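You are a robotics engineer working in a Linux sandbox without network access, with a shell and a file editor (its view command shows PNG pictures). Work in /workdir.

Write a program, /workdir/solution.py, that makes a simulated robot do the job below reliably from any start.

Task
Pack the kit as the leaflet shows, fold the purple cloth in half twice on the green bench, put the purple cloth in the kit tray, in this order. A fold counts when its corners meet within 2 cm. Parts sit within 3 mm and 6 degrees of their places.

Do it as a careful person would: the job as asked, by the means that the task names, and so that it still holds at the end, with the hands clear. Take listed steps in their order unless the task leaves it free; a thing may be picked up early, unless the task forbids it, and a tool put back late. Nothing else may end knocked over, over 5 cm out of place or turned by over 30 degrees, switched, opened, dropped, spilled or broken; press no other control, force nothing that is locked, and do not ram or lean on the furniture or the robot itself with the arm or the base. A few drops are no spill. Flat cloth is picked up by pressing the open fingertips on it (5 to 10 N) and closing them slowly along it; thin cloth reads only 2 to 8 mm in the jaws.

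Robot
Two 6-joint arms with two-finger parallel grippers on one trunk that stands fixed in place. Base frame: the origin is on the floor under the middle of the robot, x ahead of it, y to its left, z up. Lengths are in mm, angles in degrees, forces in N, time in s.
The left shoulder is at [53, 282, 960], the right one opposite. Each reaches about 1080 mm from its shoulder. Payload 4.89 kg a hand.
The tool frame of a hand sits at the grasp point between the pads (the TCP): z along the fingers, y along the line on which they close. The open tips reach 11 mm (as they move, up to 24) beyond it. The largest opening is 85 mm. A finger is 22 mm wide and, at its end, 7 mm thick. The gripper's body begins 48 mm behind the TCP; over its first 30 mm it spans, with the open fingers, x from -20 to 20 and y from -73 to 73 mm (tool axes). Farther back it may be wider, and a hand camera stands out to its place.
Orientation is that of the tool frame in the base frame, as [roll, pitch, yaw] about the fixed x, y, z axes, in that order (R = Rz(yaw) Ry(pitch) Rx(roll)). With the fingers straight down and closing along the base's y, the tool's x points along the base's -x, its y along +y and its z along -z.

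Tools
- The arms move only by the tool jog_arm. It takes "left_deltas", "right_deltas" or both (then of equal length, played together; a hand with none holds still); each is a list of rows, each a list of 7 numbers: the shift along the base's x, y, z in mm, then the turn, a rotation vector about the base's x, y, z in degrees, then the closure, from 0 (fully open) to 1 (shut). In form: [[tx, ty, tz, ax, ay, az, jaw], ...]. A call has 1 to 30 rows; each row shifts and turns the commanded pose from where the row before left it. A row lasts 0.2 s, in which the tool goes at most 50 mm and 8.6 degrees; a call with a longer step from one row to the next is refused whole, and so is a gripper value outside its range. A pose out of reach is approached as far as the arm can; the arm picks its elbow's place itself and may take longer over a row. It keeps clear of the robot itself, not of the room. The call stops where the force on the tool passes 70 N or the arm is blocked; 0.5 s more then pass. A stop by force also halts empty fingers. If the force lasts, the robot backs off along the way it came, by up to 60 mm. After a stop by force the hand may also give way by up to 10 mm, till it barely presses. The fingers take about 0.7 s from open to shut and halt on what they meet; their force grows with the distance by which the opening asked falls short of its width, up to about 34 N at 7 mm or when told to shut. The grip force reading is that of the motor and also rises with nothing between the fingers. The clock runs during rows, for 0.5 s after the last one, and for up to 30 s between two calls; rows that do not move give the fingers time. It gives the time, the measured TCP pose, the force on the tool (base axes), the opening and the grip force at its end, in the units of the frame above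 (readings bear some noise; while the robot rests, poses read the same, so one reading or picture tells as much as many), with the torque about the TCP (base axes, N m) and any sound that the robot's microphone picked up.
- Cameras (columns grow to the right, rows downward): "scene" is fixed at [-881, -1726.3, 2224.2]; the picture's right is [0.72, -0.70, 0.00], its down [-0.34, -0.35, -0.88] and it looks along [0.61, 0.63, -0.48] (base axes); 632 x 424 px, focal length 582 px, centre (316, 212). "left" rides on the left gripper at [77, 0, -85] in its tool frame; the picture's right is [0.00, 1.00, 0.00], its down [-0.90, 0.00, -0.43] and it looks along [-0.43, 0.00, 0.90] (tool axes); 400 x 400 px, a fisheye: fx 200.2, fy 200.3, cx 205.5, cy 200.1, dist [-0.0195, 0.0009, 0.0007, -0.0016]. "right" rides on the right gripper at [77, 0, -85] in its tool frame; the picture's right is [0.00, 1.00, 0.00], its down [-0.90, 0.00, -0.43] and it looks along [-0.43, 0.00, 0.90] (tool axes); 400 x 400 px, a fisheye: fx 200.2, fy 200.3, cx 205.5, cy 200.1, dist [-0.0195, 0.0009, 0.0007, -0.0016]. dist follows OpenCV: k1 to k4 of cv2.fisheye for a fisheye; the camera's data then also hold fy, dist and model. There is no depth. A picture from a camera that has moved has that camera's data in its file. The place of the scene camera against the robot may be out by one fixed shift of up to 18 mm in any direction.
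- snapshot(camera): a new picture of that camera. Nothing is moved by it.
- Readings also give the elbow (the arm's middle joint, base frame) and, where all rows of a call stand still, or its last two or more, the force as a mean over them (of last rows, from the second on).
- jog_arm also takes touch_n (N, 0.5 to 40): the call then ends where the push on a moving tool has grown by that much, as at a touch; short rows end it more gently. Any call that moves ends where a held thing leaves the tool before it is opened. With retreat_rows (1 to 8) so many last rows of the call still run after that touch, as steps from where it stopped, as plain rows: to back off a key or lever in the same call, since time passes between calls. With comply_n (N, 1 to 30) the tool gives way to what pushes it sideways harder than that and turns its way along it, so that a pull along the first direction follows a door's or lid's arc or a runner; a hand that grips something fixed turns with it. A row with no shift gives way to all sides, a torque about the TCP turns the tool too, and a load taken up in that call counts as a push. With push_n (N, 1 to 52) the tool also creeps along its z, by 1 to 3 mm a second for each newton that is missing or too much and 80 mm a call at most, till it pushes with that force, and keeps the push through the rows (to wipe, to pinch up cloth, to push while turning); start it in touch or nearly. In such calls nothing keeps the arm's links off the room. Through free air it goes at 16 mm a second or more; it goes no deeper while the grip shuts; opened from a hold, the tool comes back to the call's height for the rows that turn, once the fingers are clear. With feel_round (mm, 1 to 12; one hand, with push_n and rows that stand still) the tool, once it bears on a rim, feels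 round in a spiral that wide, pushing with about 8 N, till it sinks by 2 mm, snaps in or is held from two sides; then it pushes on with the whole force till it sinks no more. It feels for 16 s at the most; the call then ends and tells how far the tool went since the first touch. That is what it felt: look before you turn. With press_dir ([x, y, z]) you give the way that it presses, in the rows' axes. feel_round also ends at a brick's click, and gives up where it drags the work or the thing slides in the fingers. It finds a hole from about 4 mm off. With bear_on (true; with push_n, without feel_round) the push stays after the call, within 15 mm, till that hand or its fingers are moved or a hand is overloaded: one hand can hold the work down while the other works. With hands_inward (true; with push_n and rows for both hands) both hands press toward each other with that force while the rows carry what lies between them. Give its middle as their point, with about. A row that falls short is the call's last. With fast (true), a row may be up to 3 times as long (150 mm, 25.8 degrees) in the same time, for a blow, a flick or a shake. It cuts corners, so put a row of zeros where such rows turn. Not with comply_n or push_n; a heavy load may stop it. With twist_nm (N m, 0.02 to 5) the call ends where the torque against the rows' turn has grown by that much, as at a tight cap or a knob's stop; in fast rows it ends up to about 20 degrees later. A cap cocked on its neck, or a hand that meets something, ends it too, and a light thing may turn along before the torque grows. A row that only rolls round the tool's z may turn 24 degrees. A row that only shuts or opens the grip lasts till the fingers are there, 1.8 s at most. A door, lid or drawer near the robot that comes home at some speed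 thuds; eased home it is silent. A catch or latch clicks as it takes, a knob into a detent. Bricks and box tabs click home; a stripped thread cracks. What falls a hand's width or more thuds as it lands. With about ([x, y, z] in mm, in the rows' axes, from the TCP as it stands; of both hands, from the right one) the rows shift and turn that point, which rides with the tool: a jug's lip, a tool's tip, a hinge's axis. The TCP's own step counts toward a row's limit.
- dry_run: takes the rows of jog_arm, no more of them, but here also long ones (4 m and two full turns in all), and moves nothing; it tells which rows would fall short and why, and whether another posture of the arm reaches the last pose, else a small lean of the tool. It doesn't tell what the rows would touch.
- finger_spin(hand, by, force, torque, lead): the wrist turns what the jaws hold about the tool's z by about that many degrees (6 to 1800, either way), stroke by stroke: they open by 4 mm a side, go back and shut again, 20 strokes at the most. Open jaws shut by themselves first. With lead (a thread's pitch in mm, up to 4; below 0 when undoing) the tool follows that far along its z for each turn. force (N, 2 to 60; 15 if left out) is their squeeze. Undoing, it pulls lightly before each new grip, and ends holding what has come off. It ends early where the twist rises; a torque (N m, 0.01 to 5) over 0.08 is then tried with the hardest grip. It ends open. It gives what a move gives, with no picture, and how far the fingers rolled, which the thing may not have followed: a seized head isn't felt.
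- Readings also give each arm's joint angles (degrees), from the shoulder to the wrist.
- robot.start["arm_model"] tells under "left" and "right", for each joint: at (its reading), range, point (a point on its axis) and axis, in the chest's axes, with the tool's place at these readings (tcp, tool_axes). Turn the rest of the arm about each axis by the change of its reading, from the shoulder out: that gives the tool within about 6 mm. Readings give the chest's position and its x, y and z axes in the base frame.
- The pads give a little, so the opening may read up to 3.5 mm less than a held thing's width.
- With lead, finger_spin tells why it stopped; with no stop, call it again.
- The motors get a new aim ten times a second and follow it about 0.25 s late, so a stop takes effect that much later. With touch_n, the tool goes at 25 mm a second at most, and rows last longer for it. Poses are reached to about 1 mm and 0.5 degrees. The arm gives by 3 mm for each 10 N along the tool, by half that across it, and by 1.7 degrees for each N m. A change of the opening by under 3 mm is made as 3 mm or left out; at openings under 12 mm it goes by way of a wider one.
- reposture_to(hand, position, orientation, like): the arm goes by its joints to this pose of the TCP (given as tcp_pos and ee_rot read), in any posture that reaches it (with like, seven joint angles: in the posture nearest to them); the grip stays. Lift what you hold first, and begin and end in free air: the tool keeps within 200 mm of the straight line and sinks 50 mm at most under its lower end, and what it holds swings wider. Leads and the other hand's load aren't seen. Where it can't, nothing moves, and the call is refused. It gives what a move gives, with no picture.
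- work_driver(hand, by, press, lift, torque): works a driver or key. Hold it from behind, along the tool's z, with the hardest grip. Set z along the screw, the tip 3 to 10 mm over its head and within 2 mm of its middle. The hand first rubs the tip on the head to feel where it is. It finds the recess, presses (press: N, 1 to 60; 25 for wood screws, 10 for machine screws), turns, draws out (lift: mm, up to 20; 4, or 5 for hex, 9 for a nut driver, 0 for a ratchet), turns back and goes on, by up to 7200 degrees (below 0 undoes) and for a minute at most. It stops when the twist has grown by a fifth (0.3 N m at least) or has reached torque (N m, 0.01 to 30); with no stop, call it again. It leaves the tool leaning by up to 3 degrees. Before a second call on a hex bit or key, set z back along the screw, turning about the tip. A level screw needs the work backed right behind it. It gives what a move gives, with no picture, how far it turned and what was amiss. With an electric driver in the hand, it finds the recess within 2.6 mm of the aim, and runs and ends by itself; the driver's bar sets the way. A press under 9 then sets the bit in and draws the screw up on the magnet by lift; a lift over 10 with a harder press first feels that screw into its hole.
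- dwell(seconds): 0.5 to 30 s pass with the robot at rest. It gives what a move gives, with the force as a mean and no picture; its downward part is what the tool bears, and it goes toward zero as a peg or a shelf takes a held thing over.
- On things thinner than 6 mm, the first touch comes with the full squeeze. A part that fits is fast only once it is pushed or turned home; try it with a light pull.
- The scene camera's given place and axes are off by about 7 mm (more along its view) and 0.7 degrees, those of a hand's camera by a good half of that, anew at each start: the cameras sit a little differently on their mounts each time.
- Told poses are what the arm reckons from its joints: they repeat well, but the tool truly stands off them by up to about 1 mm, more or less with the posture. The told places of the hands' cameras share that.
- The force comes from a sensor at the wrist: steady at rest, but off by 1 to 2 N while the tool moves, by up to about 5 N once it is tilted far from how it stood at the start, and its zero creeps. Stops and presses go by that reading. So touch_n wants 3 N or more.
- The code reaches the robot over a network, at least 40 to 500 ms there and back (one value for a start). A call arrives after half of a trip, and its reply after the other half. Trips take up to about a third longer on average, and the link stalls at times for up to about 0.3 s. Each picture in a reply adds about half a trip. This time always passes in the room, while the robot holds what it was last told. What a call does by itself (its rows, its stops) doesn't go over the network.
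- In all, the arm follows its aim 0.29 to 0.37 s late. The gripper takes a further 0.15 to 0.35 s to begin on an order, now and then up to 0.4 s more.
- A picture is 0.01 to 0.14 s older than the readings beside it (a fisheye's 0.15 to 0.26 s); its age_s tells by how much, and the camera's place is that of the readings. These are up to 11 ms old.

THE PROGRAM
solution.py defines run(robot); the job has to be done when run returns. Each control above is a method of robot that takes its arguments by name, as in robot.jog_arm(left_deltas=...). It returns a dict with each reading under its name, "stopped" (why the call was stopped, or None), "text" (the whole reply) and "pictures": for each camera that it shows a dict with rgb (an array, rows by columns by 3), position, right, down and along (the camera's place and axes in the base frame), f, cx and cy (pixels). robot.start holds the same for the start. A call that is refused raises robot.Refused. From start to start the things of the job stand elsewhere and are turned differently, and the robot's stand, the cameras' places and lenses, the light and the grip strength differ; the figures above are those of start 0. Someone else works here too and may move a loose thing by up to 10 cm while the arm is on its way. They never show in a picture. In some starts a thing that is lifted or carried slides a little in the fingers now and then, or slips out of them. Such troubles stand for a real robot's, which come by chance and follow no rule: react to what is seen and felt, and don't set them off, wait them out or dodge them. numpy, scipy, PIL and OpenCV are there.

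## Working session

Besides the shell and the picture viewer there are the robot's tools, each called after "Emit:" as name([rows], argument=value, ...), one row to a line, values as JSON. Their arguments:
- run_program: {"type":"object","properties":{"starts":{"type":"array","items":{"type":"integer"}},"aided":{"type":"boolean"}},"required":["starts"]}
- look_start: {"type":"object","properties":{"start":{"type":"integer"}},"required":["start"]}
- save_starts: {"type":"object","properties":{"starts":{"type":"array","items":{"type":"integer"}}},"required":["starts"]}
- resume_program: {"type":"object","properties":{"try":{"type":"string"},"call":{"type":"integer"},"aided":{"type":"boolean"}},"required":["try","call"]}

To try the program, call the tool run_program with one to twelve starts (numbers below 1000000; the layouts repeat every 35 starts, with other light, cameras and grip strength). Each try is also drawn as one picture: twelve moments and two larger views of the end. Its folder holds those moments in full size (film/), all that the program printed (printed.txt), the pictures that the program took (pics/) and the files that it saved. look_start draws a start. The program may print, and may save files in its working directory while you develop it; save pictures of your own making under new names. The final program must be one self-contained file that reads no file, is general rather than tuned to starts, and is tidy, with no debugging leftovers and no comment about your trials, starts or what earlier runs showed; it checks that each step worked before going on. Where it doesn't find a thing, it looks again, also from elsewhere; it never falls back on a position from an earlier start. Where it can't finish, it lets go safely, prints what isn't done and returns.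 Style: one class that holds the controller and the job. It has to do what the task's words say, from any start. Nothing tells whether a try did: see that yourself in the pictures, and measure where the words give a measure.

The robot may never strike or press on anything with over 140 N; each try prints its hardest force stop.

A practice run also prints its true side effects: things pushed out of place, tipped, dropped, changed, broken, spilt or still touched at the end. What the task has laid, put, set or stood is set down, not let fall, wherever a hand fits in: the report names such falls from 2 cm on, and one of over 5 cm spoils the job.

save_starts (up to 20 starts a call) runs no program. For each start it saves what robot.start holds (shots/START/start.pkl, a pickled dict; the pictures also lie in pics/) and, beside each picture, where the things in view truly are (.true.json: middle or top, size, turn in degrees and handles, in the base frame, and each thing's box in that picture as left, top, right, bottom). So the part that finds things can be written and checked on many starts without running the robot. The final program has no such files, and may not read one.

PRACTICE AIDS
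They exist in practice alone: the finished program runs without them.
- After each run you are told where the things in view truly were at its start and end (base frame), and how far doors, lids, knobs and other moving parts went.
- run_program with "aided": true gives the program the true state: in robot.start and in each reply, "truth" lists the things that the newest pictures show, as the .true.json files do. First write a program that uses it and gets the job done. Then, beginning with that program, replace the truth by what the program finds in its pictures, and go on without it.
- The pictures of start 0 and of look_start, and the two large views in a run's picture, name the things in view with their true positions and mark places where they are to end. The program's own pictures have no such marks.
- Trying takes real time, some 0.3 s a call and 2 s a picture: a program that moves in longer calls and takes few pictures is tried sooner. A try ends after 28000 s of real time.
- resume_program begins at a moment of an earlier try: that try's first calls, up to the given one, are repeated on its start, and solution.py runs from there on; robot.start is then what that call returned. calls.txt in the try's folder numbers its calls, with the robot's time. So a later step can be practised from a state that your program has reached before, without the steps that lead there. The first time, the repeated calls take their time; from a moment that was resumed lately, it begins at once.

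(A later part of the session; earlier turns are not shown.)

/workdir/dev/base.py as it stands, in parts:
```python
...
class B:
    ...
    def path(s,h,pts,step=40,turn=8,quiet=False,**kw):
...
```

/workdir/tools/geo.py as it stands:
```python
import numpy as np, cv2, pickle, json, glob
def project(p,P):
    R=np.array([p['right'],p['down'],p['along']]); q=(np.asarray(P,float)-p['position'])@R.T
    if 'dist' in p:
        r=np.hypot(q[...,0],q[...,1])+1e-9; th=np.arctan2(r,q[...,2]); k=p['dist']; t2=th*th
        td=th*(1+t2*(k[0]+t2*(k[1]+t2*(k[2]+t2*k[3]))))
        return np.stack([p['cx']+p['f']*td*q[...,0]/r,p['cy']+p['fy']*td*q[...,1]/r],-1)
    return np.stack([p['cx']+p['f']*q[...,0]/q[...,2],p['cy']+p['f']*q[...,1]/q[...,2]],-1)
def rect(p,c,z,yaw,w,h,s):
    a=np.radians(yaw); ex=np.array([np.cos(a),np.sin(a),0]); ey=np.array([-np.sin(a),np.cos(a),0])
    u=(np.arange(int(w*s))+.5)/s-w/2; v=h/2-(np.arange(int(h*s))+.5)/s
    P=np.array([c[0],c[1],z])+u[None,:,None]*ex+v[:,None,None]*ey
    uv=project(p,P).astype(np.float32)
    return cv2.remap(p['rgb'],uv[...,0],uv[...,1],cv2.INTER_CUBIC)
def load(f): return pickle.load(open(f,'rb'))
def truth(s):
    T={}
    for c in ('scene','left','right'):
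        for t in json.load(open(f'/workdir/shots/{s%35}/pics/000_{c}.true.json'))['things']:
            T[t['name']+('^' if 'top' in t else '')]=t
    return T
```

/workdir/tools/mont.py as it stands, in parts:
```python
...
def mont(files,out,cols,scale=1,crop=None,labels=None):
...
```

View /workdir/tmp/a.png

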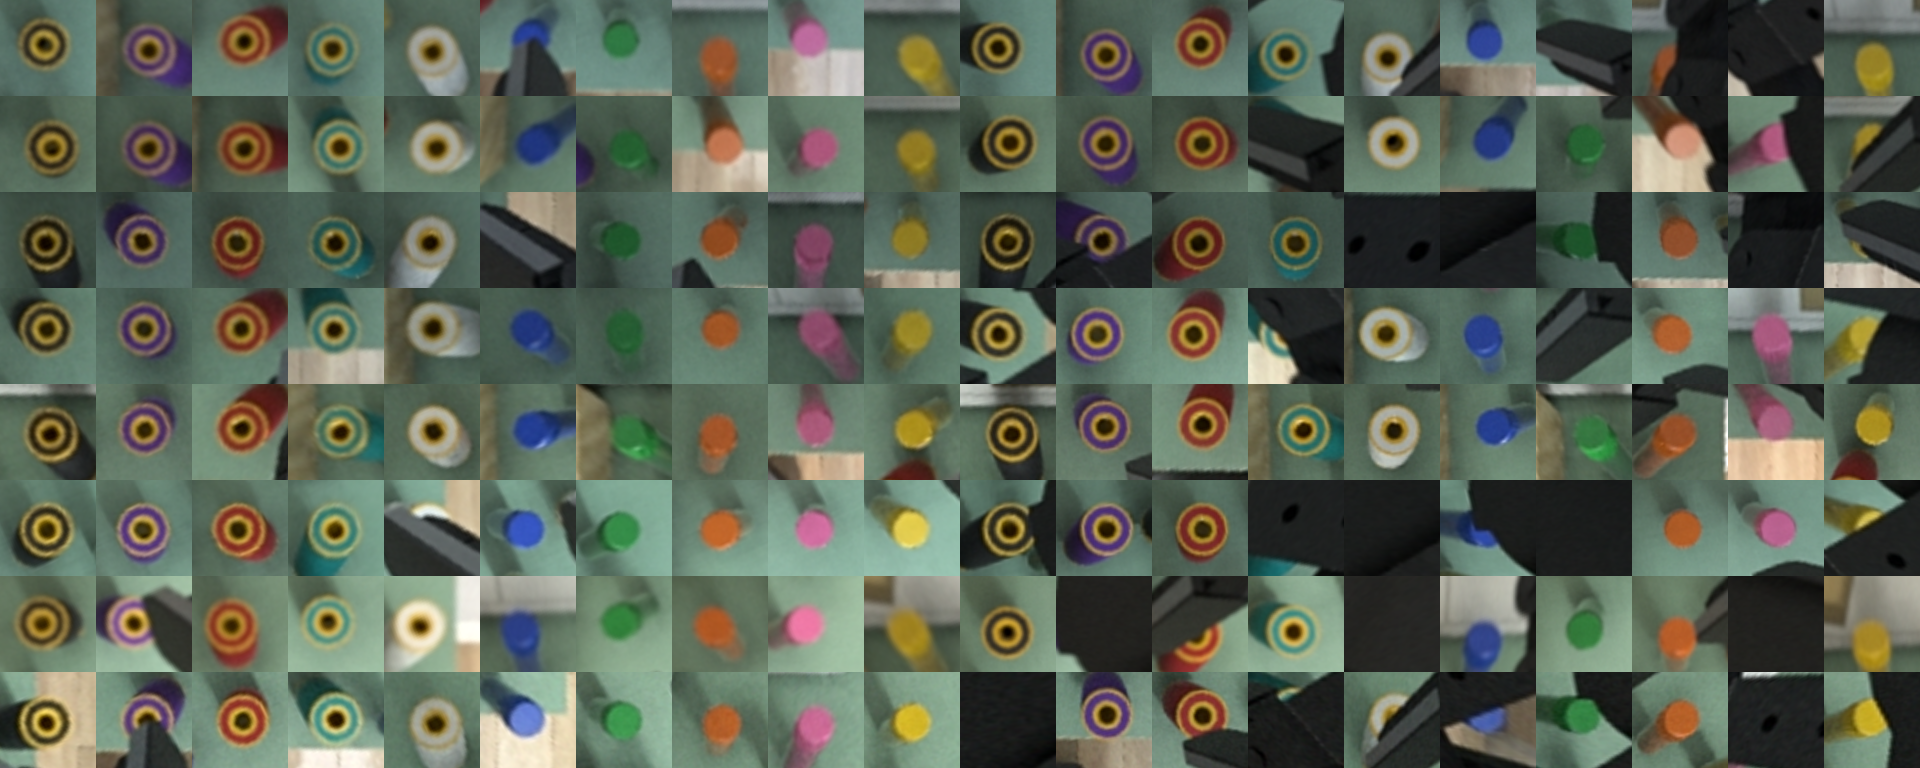

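View /workdir/tmp/b.png

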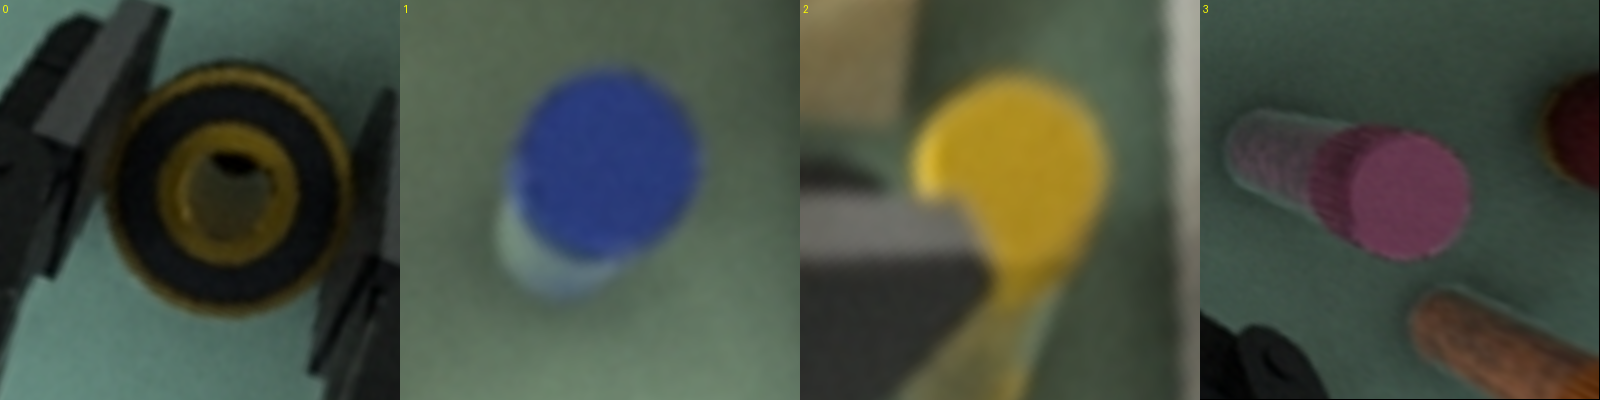

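```bash
cd /workdir && python - <<'E'
import sys,glob; sys.path[:0]=['tools']
from geo import *; from mont import mont
ims=[];im2=[]
for s in (1,3,6,9,19,25,31,33):
    T=truth(s); bx,by,_=T['green bench^']['top']
    p=load(glob.glob(f'runs/023_start{s}/v*_right_leaf.pkl')[0])
    a=np.radians(36); up=np.array([np.sin(a),0,np.cos(a)]); o=np.array([bx+82,by-360,740.])
    def R(u0,u1,v0,v1,sc):
        u=np.arange(u0,u1,1/sc); v=np.arange(v1,v0,-1/sc)
        P=o+u[None,:,None]*np.array([0,-1,0])+v[:,None,None]*up
        uv=project(p,P).astype(np.float32); return cv2.remap(p['rgb'],uv[...,0],uv[...,1],cv2.INTER_CUBIC)
    ims.append(R(-230,260,-30,330,1)); im2.append(R(50,190,0,110,3.5))
mont(ims+im2,'tmp/a.png',4,1)
E
```

```text
(no output)
```

View /workdir/tmp/a.png

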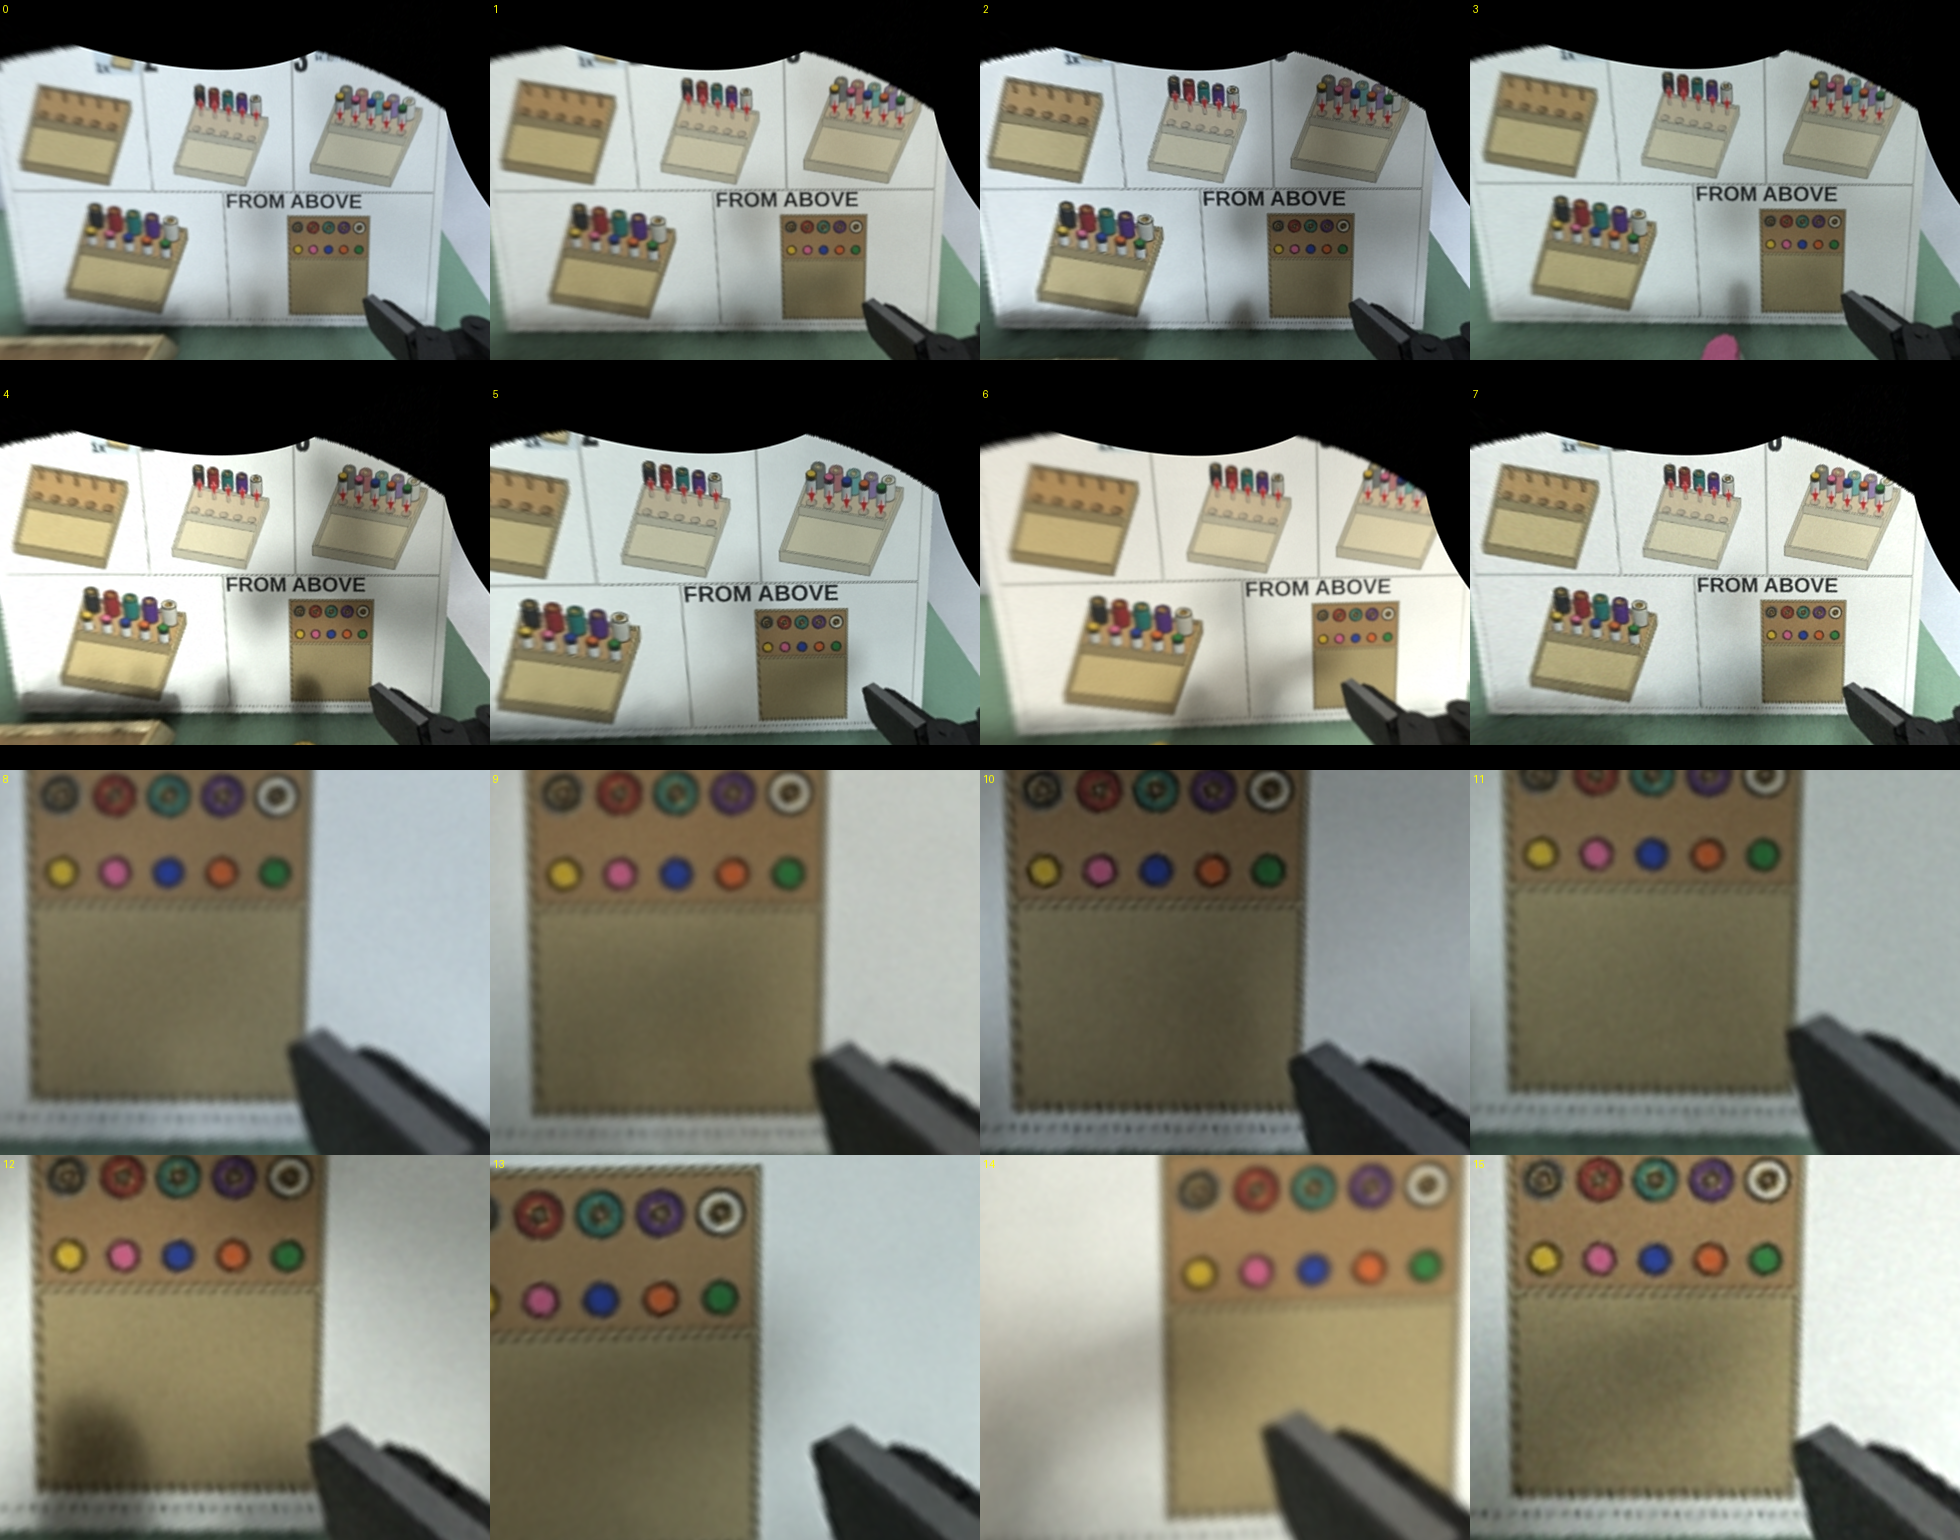

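```bash
mkdir -p /workdir/src && cd /workdir && cat > src/p0_head.py <<'E'
"""Packs the sewing kit as its leaflet shows, folds the cloth twice and lays it in the tray."""
from dataclasses import dataclass
from itertools import combinations

import cv2
import numpy as np
from scipy import ndimage
from scipy.optimize import least_squares, linear_sum_assignment
from scipy.spatial.transform import Rotation

HANDS = ("left", "right")
UP = np.array([0.0, 0.0, 1.0])
CAMERA = np.array([77.0, 0.0, -85.0])       # a hand's camera in its tool frame

# Sizes of the things, in mm. In the tray's frame u runs along the rack, to the right as the
# leaflet draws it, and v from the cloth's compartment toward the rack.
BENCH = 740.0
TRAY_HALF = np.array([112.0, 145.0])
TRAY_RIM, RACK_TOP, PEG_TOP, TRAY_FLOOR = BENCH + 38, BENCH + 24, BENCH + 58, BENCH + 5
HOLE_RADIUS = 11.75
SLOTS_U = 41.0 * np.arange(-2, 3)
COMPARTMENT_V, COMPARTMENT_HALF = -59.0, np.array([106.0, 80.0])
KINDS = {
    "spool": dict(radius=17.0, height=52.0, row_v=110.0, seat=RACK_TOP),
    "tube": dict(radius=12.0, height=56.0, row_v=49.0, seat=TRAY_FLOOR),
}
LEAFLET_LEAN = 28.0


class Failure(Exception):
    """A step could not be done."""


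@dataclass
class View:
    """A hand camera's picture, with the place and the axes (as rows) that it was taken from."""
    rgb: np.ndarray
    origin: np.ndarray
    axes: np.ndarray
    lens: dict


def unit(v):
    return np.asarray(v, float) / np.linalg.norm(v)


def at(xy, z):
    """Points of the plan, raised to the height z."""
    xy = np.asarray(xy, float)[..., :2]
    return np.concatenate([xy, np.broadcast_to(z, xy.shape[:-1])[..., None]], -1)


def heading(degrees):
    a = np.radians(degrees)
    return np.stack([np.cos(a), np.sin(a)], -1)


def bearing(v):
    return float(np.degrees(np.arctan2(v[1], v[0])))


def turn(axis, degrees):
    return Rotation.from_rotvec(np.asarray(axis, float) * degrees, degrees=True).as_matrix()


def attitude(toward, lean, flipped=False):
    """Tool axes for fingers that lean toward a bearing and close across it.

    The camera is below the leaning hand, or on top of it when flipped.
    """
    down = np.diag([1.0, -1.0, -1.0]) if flipped else np.diag([-1.0, 1.0, -1.0])
    return turn(UP, toward) @ turn([0, -1, 0], lean) @ down


def chroma(rgb):
    """Red and blue against green, as log ratios: the colour apart from the light's strength."""
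    log = np.log(np.maximum(rgb, 0) + 10.0)
    return log[..., [0, 2]] - log[..., 1:2]


def yellowness(rgb):
    return np.maximum(np.minimum(rgb[..., 0], rgb[..., 1]) - rgb[..., 2], 0)


E
cat > src/p2_see.py <<'E'
    # ------------------------------------------------------------------ seeing

    def as_view(self, hand, picture):
        """The picture with the camera's place corrected by the mount's measured error."""
        axes = np.array([picture[k] for k in ("right", "down", "along")], float)
        origin, axes = self.remount(np.array(picture["position"], float), axes, self.mount[hand])
        return View(np.asarray(picture["rgb"], np.float32), origin, axes, picture)

    @staticmethod
    def remount(origin, axes, error):
        return origin + error[:3] @ axes, turn(error[3:], 1) @ axes

    @staticmethod
    def sample(view, points):
        """The colours in which a two-dimensional array of points in the room appears."""
        q = (points - view.origin) @ view.axes.T
        off_axis = np.hypot(q[..., 0], q[..., 1]) + 1e-9
        angle = np.arctan2(off_axis, q[..., 2])
        lens = view.lens
        spread = angle * np.polyval([*lens["dist"][::-1], 1.0], angle ** 2) / off_axis
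        cols = (lens["cx"] + lens["f"] * spread * q[..., 0]).astype(np.float32)
        rows = (lens["cy"] + lens["fy"] * spread * q[..., 1]).astype(np.float32)
        return cv2.remap(view.rgb, cols, rows, cv2.INTER_CUBIC)

    def plan_view(self, view, z, middle, half, step=1.0):
        """The picture laid out on the level z, and the x and y of each of its pixels."""
        span = np.arange(-half, half + step, step)
        grid = np.stack(np.meshgrid(span, span, indexing="ij"), -1) + middle[:2]
        return self.sample(view, at(grid, z)), grid

    @staticmethod
    def ring_mean(image, inner, outer):
        span = np.arange(-int(outer) - 1, int(outer) + 2)
        r = np.hypot(span[:, None], span)
        kernel = np.clip(np.minimum(r - inner, outer - r) + 0.5, 0, 1).astype(np.float32)
        return cv2.filter2D(image, -1, kernel / kernel.sum())

    @staticmethod
    def peaks(score, least, grid, most=14):
        found = np.argwhere((score == ndimage.maximum_filter(score, 21)) & (score > least))
        found = found[np.argsort(-score[tuple(found.T)])][:most]
        return [grid[tuple(k)] for k in found]

    def ring_colour(self, view, xy, z, radii):
        points = xy + np.asarray(radii, float)[:, None, None] * heading(np.arange(0, 360, 15))
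        return np.median(self.sample(view, at(points, z)).reshape(-1, 3), 0)

    def fit_circle(self, view, kind, xy, z):
        """The middle of a hole or of a part's top near xy, from its edges; None if there is none."""
        xy = np.array(xy[:2], float)
        start = xy.copy()
        offsets = np.arange(-6, 6.01, 0.25)
        edges = {"hole": [(HOLE_RADIUS, 1)], "tube": [(11.8, 1)], "spool": [(8.9, -1), (14.0, 1)]}[kind]
        for window in (4.0, 2.5, 1.5, 1.2):
            spokes = heading(np.arange(0, 360, 7.5))
            if kind == "tube":      # toward the camera the cap's side hides the edge of its top
                away = (xy - view.origin[:2]) / (view.origin[2] - z)
                spokes = spokes[spokes @ away > -0.03]
                own = self.ring_colour(view, xy, z, [2, 4, 6])
            misses, strengths = [], []
            for radius, sign in edges:
                rgb = self.sample(view, at(xy + spokes[:, None] * (radius + offsets)[:, None], z))
                if kind == "tube":
                    level = np.linalg.norm(rgb - own, axis=-1)
                    level += 60 * np.linalg.norm(chroma(rgb) - chroma(own), axis=-1)
                else:
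                    level = yellowness(rgb) if kind == "spool" else np.sqrt(np.maximum(rgb.sum(-1), 1))
                slope = np.maximum(sign * ndimage.gaussian_filter1d(level, 1.5, order=1), 0)
                weight = (slope * np.exp(-0.5 * (offsets / window) ** 2)) ** 4 + 1e-12
                misses.append(weight @ offsets / weight.sum(1))
                strengths.append(weight.max(1) ** 0.25)
            misses, strengths = np.concatenate(misses), np.concatenate(strengths)
            terms = np.c_[np.tile(spokes, (len(edges), 1)), np.repeat(np.eye(len(edges)), len(spokes), 0)]
            clear = np.minimum(strengths / np.median(strengths), 1)
            weight = clear
            for _ in range(6):
                normal = terms.T @ (terms * weight[:, None]) + np.diag([0.1, 0.1] + [4.0] * len(edges))
                fit = np.linalg.solve(normal, terms.T @ (weight * misses))
                left = misses - terms @ fit
                weight = clear / (1 + (left / 0.4) ** 2)
            xy += fit[:2]
        on_circle = np.mean((np.abs(left) < 0.7) & (clear > 0.3))
        self.dbg = (on_circle, fit[2:], np.median(strengths))
        least_strength = {"hole": 0.1, "tube": 2.0, "spool": 0.4}[kind]
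        if (on_circle < 0.65 or np.abs(fit[2:]).max() > 1.3 or np.median(strengths) < least_strength
                or np.linalg.norm(xy - start) > 9):
            return None
        return xy

    def find_holes(self, view, middle, half):
        image, grid = self.plan_view(view, RACK_TOP, middle, half)
        light = np.log(np.maximum(image.mean(-1), 0) + 10)
        around = self.ring_mean(light, 13.5, 16.5)
        uneven = np.sqrt(np.maximum(self.ring_mean(light ** 2, 13.5, 16.5) - around ** 2, 0))
        score = around - self.ring_mean(light, -1, 10) - 1.5 * uneven
        fits = [self.fit_circle(view, "hole", xy, RACK_TOP) for xy in self.peaks(score, 0.25, grid)]
        return [xy for xy in fits if xy is not None]

    def find_tops(self, view, kind, foot, middle, half):
        """The parts of one kind that stand upright on the level foot, as (xy, colour)."""
        z = foot + KINDS[kind]["height"]
        image, grid = self.plan_view(view, z, middle, half)
        if kind == "spool":
            span = np.arange(-16, 17)
            r = np.hypot(span[:, None], span)
            rings = np.exp(-0.5 * ((r - 7.3) / 1.8) ** 2) + 0.7 * np.exp(-0.5 * ((r - 15.2) / 1.5) ** 2)
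            rings = np.where(r < 16.5, rings - rings[r < 16.5].mean(), 0).astype(np.float32)
            yellow = yellowness(image)
            spread = self.ring_mean(yellow ** 2, -1, 16.5) - self.ring_mean(yellow, -1, 16.5) ** 2
            score = cv2.filter2D(yellow, -1, rings / np.sqrt((rings ** 2).sum() * (r < 16.5).sum()))
            guesses = self.peaks(score / np.sqrt(np.maximum(spread, 0) + 9), 0.35, grid)
        else:
            tint = chroma(image)
            inside = self.ring_mean(tint, -1, 9.5)
            uneven = np.sqrt(np.maximum(self.ring_mean(tint ** 2, -1, 9.5) - inside ** 2, 0).sum(-1))
            contrast = np.linalg.norm(inside - self.ring_mean(tint, 13, 17), axis=-1)
            guesses = self.peaks(contrast - 1.5 * uneven, 0.12, grid, 24)
        tops = []
        for guess in guesses:
            xy = self.fit_circle(view, kind, guess, z)
            if xy is None or any(np.linalg.norm(xy - other) < 15 for other, _ in tops):
                continue
            colour = self.top_colour(view, kind, xy, z)
            if colour is not None:
                tops.append((xy, colour))
        return tops

    def top_colour(self, view, kind, xy, z):
        """The tint of a part's top and, for a spool, its lightness against its own yellow ring."""
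        if kind == "tube":
            rgb = self.ring_colour(view, xy, z, [2, 5, 8])
            return np.r_[chroma(rgb), 0.0] if np.linalg.norm(chroma(rgb)) > 0.45 else None
        rgb = self.ring_colour(view, xy, z, [11, 12])
        ring = self.ring_colour(view, xy, z, [7, 8])
        return np.r_[chroma(rgb), np.log((rgb.mean() + 10) / (ring.mean() + 10))]

E
cat > tools/off.py <<'E'
import sys,glob,time; sys.path[:0]=['/workdir/tools']
from geo import *; from mont import mont
src=open('/workdir/src/p0_head.py').read()+'class K:\n'+''.join(open(f).read() for f in sorted(glob.glob('/workdir/src/p2*.py')))
exec(compile(src,'src','exec'))
def mk():
    k=K(); k.mount={h:np.zeros(6) for h in HANDS}; return k
def pics(run,pat='*'): return [load(f) for f in sorted(glob.glob(f'/workdir/runs/{run}/v*_{pat}.pkl'))]
E
python - <<'E'
import sys; sys.path[:0]=['/workdir/tools']
from off import *
from off import mk,pics
import off
k=mk(); col={}
for s in (1,3,6,9,19,25,31,33):
    T=truth(s); out=[]
    for p in pics(f'023_start{s}','right_[abc]'):
        v=k.as_view('right',p); t0=time.time()
        for kind in ('spool','tube'):
            tops=k.find_tops(v,kind,740,np.array([790,-190]),260); good=0; bad=[]
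            for xy,c in tops:
                n=min((n for n in T if kind in n),key=lambda n:np.linalg.norm(T[n]['centre'][:2]-xy)); e=np.linalg.norm(T[n]['centre'][:2]-xy)
                if e<12: good+=1; col.setdefault(n,[]).append(c)
                else: bad.append(xy.round().tolist())
            out.append(f"{p['tag']}{kind[0]}{good}{bad or ''}")
    for p in pics(f'023_start{s}','*_[bcdef]'):
        v=k.as_view(p['cam'],p); out.append(f"{p['cam'][0]}{p['tag']}h{len(k.find_holes(v,np.array([820,90]),220))}")
    print(s,*out,round(time.time()-t0,1))
for n in col: print(n,len(col[n]),np.mean(col[n],0).round(2),np.std(col[n],0).round(2))
E
```

```text
1 as3 at4[[821.0, -86.0], [932.0, -95.0], [816.0, -223.0]] bs4 bt4[[836.0, -88.0], [769.0, -216.0]] cs5 ct2 lbh5 rbh5 lch5 rch5 rdh5 reh5 rfh5 0.9
3 as4 at5[[820.0, -103.0], [764.0, -92.0]] bs4 bt5[[1039.0, 69.0]] cs4 ct3 lbh6 rbh5 lch5 rch5 rdh5 reh5 rfh5 0.9
6 as5 at5[[803.0, -136.0], [805.0, -202.0]] bs5 bt4 cs4 ct2[[720.0, -244.0]] lbh5 rbh5 lch5 rch5 rdh5 reh5 rfh5 0.9
9 as5 at5 bs5 bt5 cs4 ct3 lbh5 rbh5 lch5 rch6 rdh5 reh5 rfh5 0.9
19 as5 at4[[793.0, -43.0]] bs5 bt5[[805.0, -44.0], [689.0, -105.0]] cs5 ct5 lbh6 rbh5 lch5 rch5 rdh5 reh5 rfh5 0.9
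25 as4 at5[[890.0, -271.0], [793.0, -144.0], [798.0, -198.0]] bs4 bt5[[896.0, -264.0]] cs3 ct2[[894.0, -250.0]] lbh5 rbh5 lch5 rch5 rdh5 reh5 rfh5 0.9
31 as3 at3[[831.0, -193.0], [943.0, -108.0], [940.0, -171.0]] bs4 bt5 cs2 ct4[[844.0, -176.0]] lbh6 rbh5 lch5 rch5 rdh6 reh4 rfh2 0.9
33 as5 at5 bs5 bt5 cs2 ct4 lbh5 rbh5 lch5 rch5 rdh5 reh5 rfh5 0.9
short black spool 23 [ 0.13 -0.52 -0.97] [0.05 0.2  0.12]
short red spool 23 [ 0.82 -0.31 -0.5 ] [0.09 0.17 0.07]
short teal spool 19 [-0.56 -0.12 -0.33] [0.14 0.05 0.06]
pink bead tube 20 [0.6  0.32 0.  ] [0.04 0.03 0.  ]
blue bead tube 19 [-0.38  0.72  0.  ] [0.08 0.09 0.  ]
green bead tube 20 [-0.82 -0.6   0.  ] [0.05 0.05 0.  ]
orange bead tube 22 [ 0.58 -0.67  0.  ] [0.03 0.11 0.  ]
short white spool 17 [-0.01 -0.07  0.24] [0.02 0.03 0.03]
yellow bead tube 18 [ 0.14 -1.2   0.  ] [0.03 0.14 0.  ]
short purple spool 17 [ 0.38  0.65 -0.47] [0.03 0.07 0.03]
```

```bash
cd /workdir && cat > tools/ba.py <<'E'
import sys; sys.path[:0]=['/workdir/tools']
from off import *
from off import mk,pics
def observe(k,ps):
    obs=[]; marks=[]
    for i,p in enumerate(ps):
        v=k.as_view(p['cam'],p); raw=np.array([p[a] for a in ('right','down','along')]); 
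        f=[(xy,764.) for xy in k.find_holes(v,np.array([820,90]),220)]+[(xy,792.) for xy,c in k.find_tops(v,'spool',740,np.array([790,-190]),260)]
        for xy,z in f:
            ray=v.axes@(at(xy,z)-v.origin)
            if np.degrees(np.arccos(unit(ray@v.axes)[2]*-1))>45: continue
            j=[n for n,(m,zz) in enumerate(marks) if zz==z and np.linalg.norm(m-xy)<17]
            if not j: marks.append((xy,z)); j=[len(marks)-1]
            obs.append((p['cam'],np.array(p['position']),raw,ray,z,j[0],i))
    cnt=np.bincount([o[5] for o in obs]); return [o for o in obs if cnt[o[5]]>=2]
def solve(k,obs,freez=False):
    J=np.array([o[5] for o in obs])
    def pts(x):
        P=[]
        for h,o,a,r,z,j,i in obs:
            oo,aa=k.remount(o,a,x[:6] if h=='right' else x[6:12]); d=r@aa; zz=z+(x[12] if z==764 else x[13])*freez; P.append(oo[:2]+d[:2]*(zz-oo[2])/d[2])
        return np.array(P)
    def res(x):
        P=pts(x); M=np.array([P[J==j].mean(0) for j in J])
        return np.r_[((P-M)/.4).ravel(),x[:12]/np.tile([3,3,3,.4,.4,.4],2),x[12:]/5]
    r=least_squares(res,np.zeros(14),loss='soft_l1'); P=pts(r.x); M=np.array([P[J==j].mean(0) for j in J])
    return r.x,P,M
if __name__=='__main__':
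  ims=[]
  for s in (1,3,6,9,19,25,31,33):
    k=mk(); T=truth(s); ps=pics(f'023_start{s}'); obs=observe(k,ps); x,P,M=solve(k,obs)
    k.mount={'right':x[:6],'left':x[6:12]}; obs=observe(k,ps); x,P,M=solve(k,obs); x2,_,_=solve(k,obs,True)
    e=np.linalg.norm(P-M,axis=1); Z=np.array([o[4] for o in obs])
    print(s,x[:12].round(1),'res med/90',np.median(e).round(2),np.percentile(e,90).round(2),'freez',x2[12:].round(1))
    S=np.unique(M[Z==792].round(3),axis=0); print('   spool err',[min((T[n]['centre'][:2]-m for n in T if 'spool' in n),key=np.linalg.norm).round(1).tolist() for m in S])
    Hh=np.unique(M[Z==764].round(3),axis=0); tr=T['kit tray']; c=Hh.mean(0); u=np.linalg.svd(Hh-c)[2][0]; u*=np.sign(u@heading(tr['yaw'])); vv=np.array([-u[1],u[0]])
    print('   holes u',np.sort((Hh-c)@u).round(2),'v',((Hh-c)@vv).round(2),'c',((c-tr['centre'][:2])@np.array([u,vv]).T).round(1),'yaw',round(bearing(u),1),tr['yaw'])
    k.mount={'right':x[:6],'left':x[6:12]}
    if s in (6,19,25):
      for p in ps:
        if p['cam']+p['tag'] in ('righte','rightf','leftb'):
            v=k.as_view(p['cam'],p); U=np.arange(-105,105,.125*2); V=np.arange(85,35,-.25)
            im=k.sample(v,at(c+U[None,:,None]*u+V[:,None,None]*vv,798)); im=np.ascontiguousarray(np.clip(im*1.4,0,255).astype(np.uint8))
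            for uu in SLOTS_U: cv2.circle(im,(int((uu+105)*4),int((85-61)*4)),20,(0,255,255),1)
            ims.append(im)
  mont(ims,'/workdir/tmp/a.png',2,1)
E
python tools/ba.py
```

```text
1 [ 0.3  0.9 -9.9  0.2 -0.1  0.2  6.2 -0.9  1.1 -0.2 -0.  -0.3] res med/90 0.36 0.66 freez [0.9 0.7]
   spool err [[-0.4, -0.0], [-0.7, 0.1], [-0.7, 0.1], [-0.6, -0.7]]
   holes u [-84.06 -42.04   0.    41.94  84.15] v [-0.02  0.    0.06 -0.05  0.01] c [ 0.1 50. ] yaw -89.2 -89.0
3 [ -1.3  -1.5  -1.1  -0.1  -0.   -0.2  -1.4  -0.5 -14.3   0.2   0.    0.1] res med/90 0.43 1.21 freez [1.1 0.5]
   spool err [[0.7, 0.9], [0.8, 0.4], [0.9, -0.2], [0.5, 0.5], [0.3, -0.4]]
   holes u [-84.15 -42.07  -0.26  42.09  84.38] v [-0.   -0.01  0.03 -0.   -0.01] c [ 0.3 50.1] yaw -92.2 -92.0
6 [ 3.1 -0.1 -0.8 -0.   0.5 -0.  -2.1  1.5  8.3  0.1 -0.1  0.3] res med/90 0.24 0.45 freez [0.3 0. ]
   spool err [[0.5, -0.0], [0.7, -0.3], [0.8, -0.5], [0.8, -0.3], [0.2, -0.3]]
   holes u [-83.77 -41.85  -0.1   41.82  83.9 ] v [-0.03 -0.01  0.02  0.09 -0.08] c [ 0.4 49.7] yaw -89.0 -89.0
9 [-1.1  1.9 -0.3  0.3  0.2  0.3  4.5  1.4 -7.6  0.3 -0.1  0.5] res med/90 0.48 1.08 freez [1.2 1.1]
   spool err [[0.2, -0.1], [0.3, 0.2], [-0.4, -0.5], [-0.4, -0.2], [-0.5, -0.3]]
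   holes u [-107.93  -65.94  -24.     18.2    60.29  119.38] v [-6.94 -3.37 -0.96  1.4   3.8   6.07] c [20.5 48.8] yaw -92.4 -89.0
19 [-1.1 -2.1 -4.5  0.2 -0.4  0.2 -0.3 -2.5  4.8 -0.2 -0.   0.1] res med/90 0.54 1.42 freez [-0.4  0.7]
   spool err [[-2.2, 0.2], [-2.5, 0.1], [-1.7, 0.4], [-2.6, 0.1], [-2.2, -0.5]]
   holes u [-84.4  -42.2   -0.14  42.01  84.73] v [-0.15  0.01  0.13  0.32 -0.31] c [-0.7 51.4] yaw -88.4 -89.0
25 [ 0.1 -1.9 -0.2  0.2 -0.3 -0.1  1.6  1.4 -1.1  0.2 -0.2 -0.2] res med/90 0.3 0.67 freez [-2.1 -1.9]
   spool err [[-0.2, 0.2], [-0.3, 0.7], [-0.2, 0.6]]
   holes u [-8.420e+01 -4.195e+01 -2.000e-02  4.195e+01  8.422e+01] v [-0.01  0.05 -0.04 -0.02  0.02] c [ 0.  50.5] yaw -91.6 -92.0
31 [ 5.2  3.  -3.  -0.1 -0.1 -0.2  0.2  0.7 -1.8 -0.2 -0.  -0.1] res med/90 0.41 0.95 freez [-1.4 -1.3]
   spool err [[-0.7, 1.0], [-0.8, 1.0], [-0.4, 0.4]]
   holes u [-8.417e+01 -4.184e+01  5.000e-02  4.200e+01  8.395e+01] v [ 0.06 -0.   -0.17  0.08  0.02] c [-0.3 48.9] yaw 84.7 85.0
33 [-1.2 -3.  -2.4  0.1 -0.1  0.   1.2 -2.9 -1.4  0.2 -0.2 -0.1] res med/90 0.21 0.48 freez [-1.2 -1.5]
   spool err [[-1.4, -0.9], [-0.9, -0.4], [-0.7, -0.1], [-0.8, -0.5], [-1.1, 0.1]]
   holes u [-84.01 -42.1    0.11  41.86  84.15] v [-0.03  0.08 -0.06  0.01  0.  ] c [-0.4 50.6] yaw -93.8 -94.0
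```

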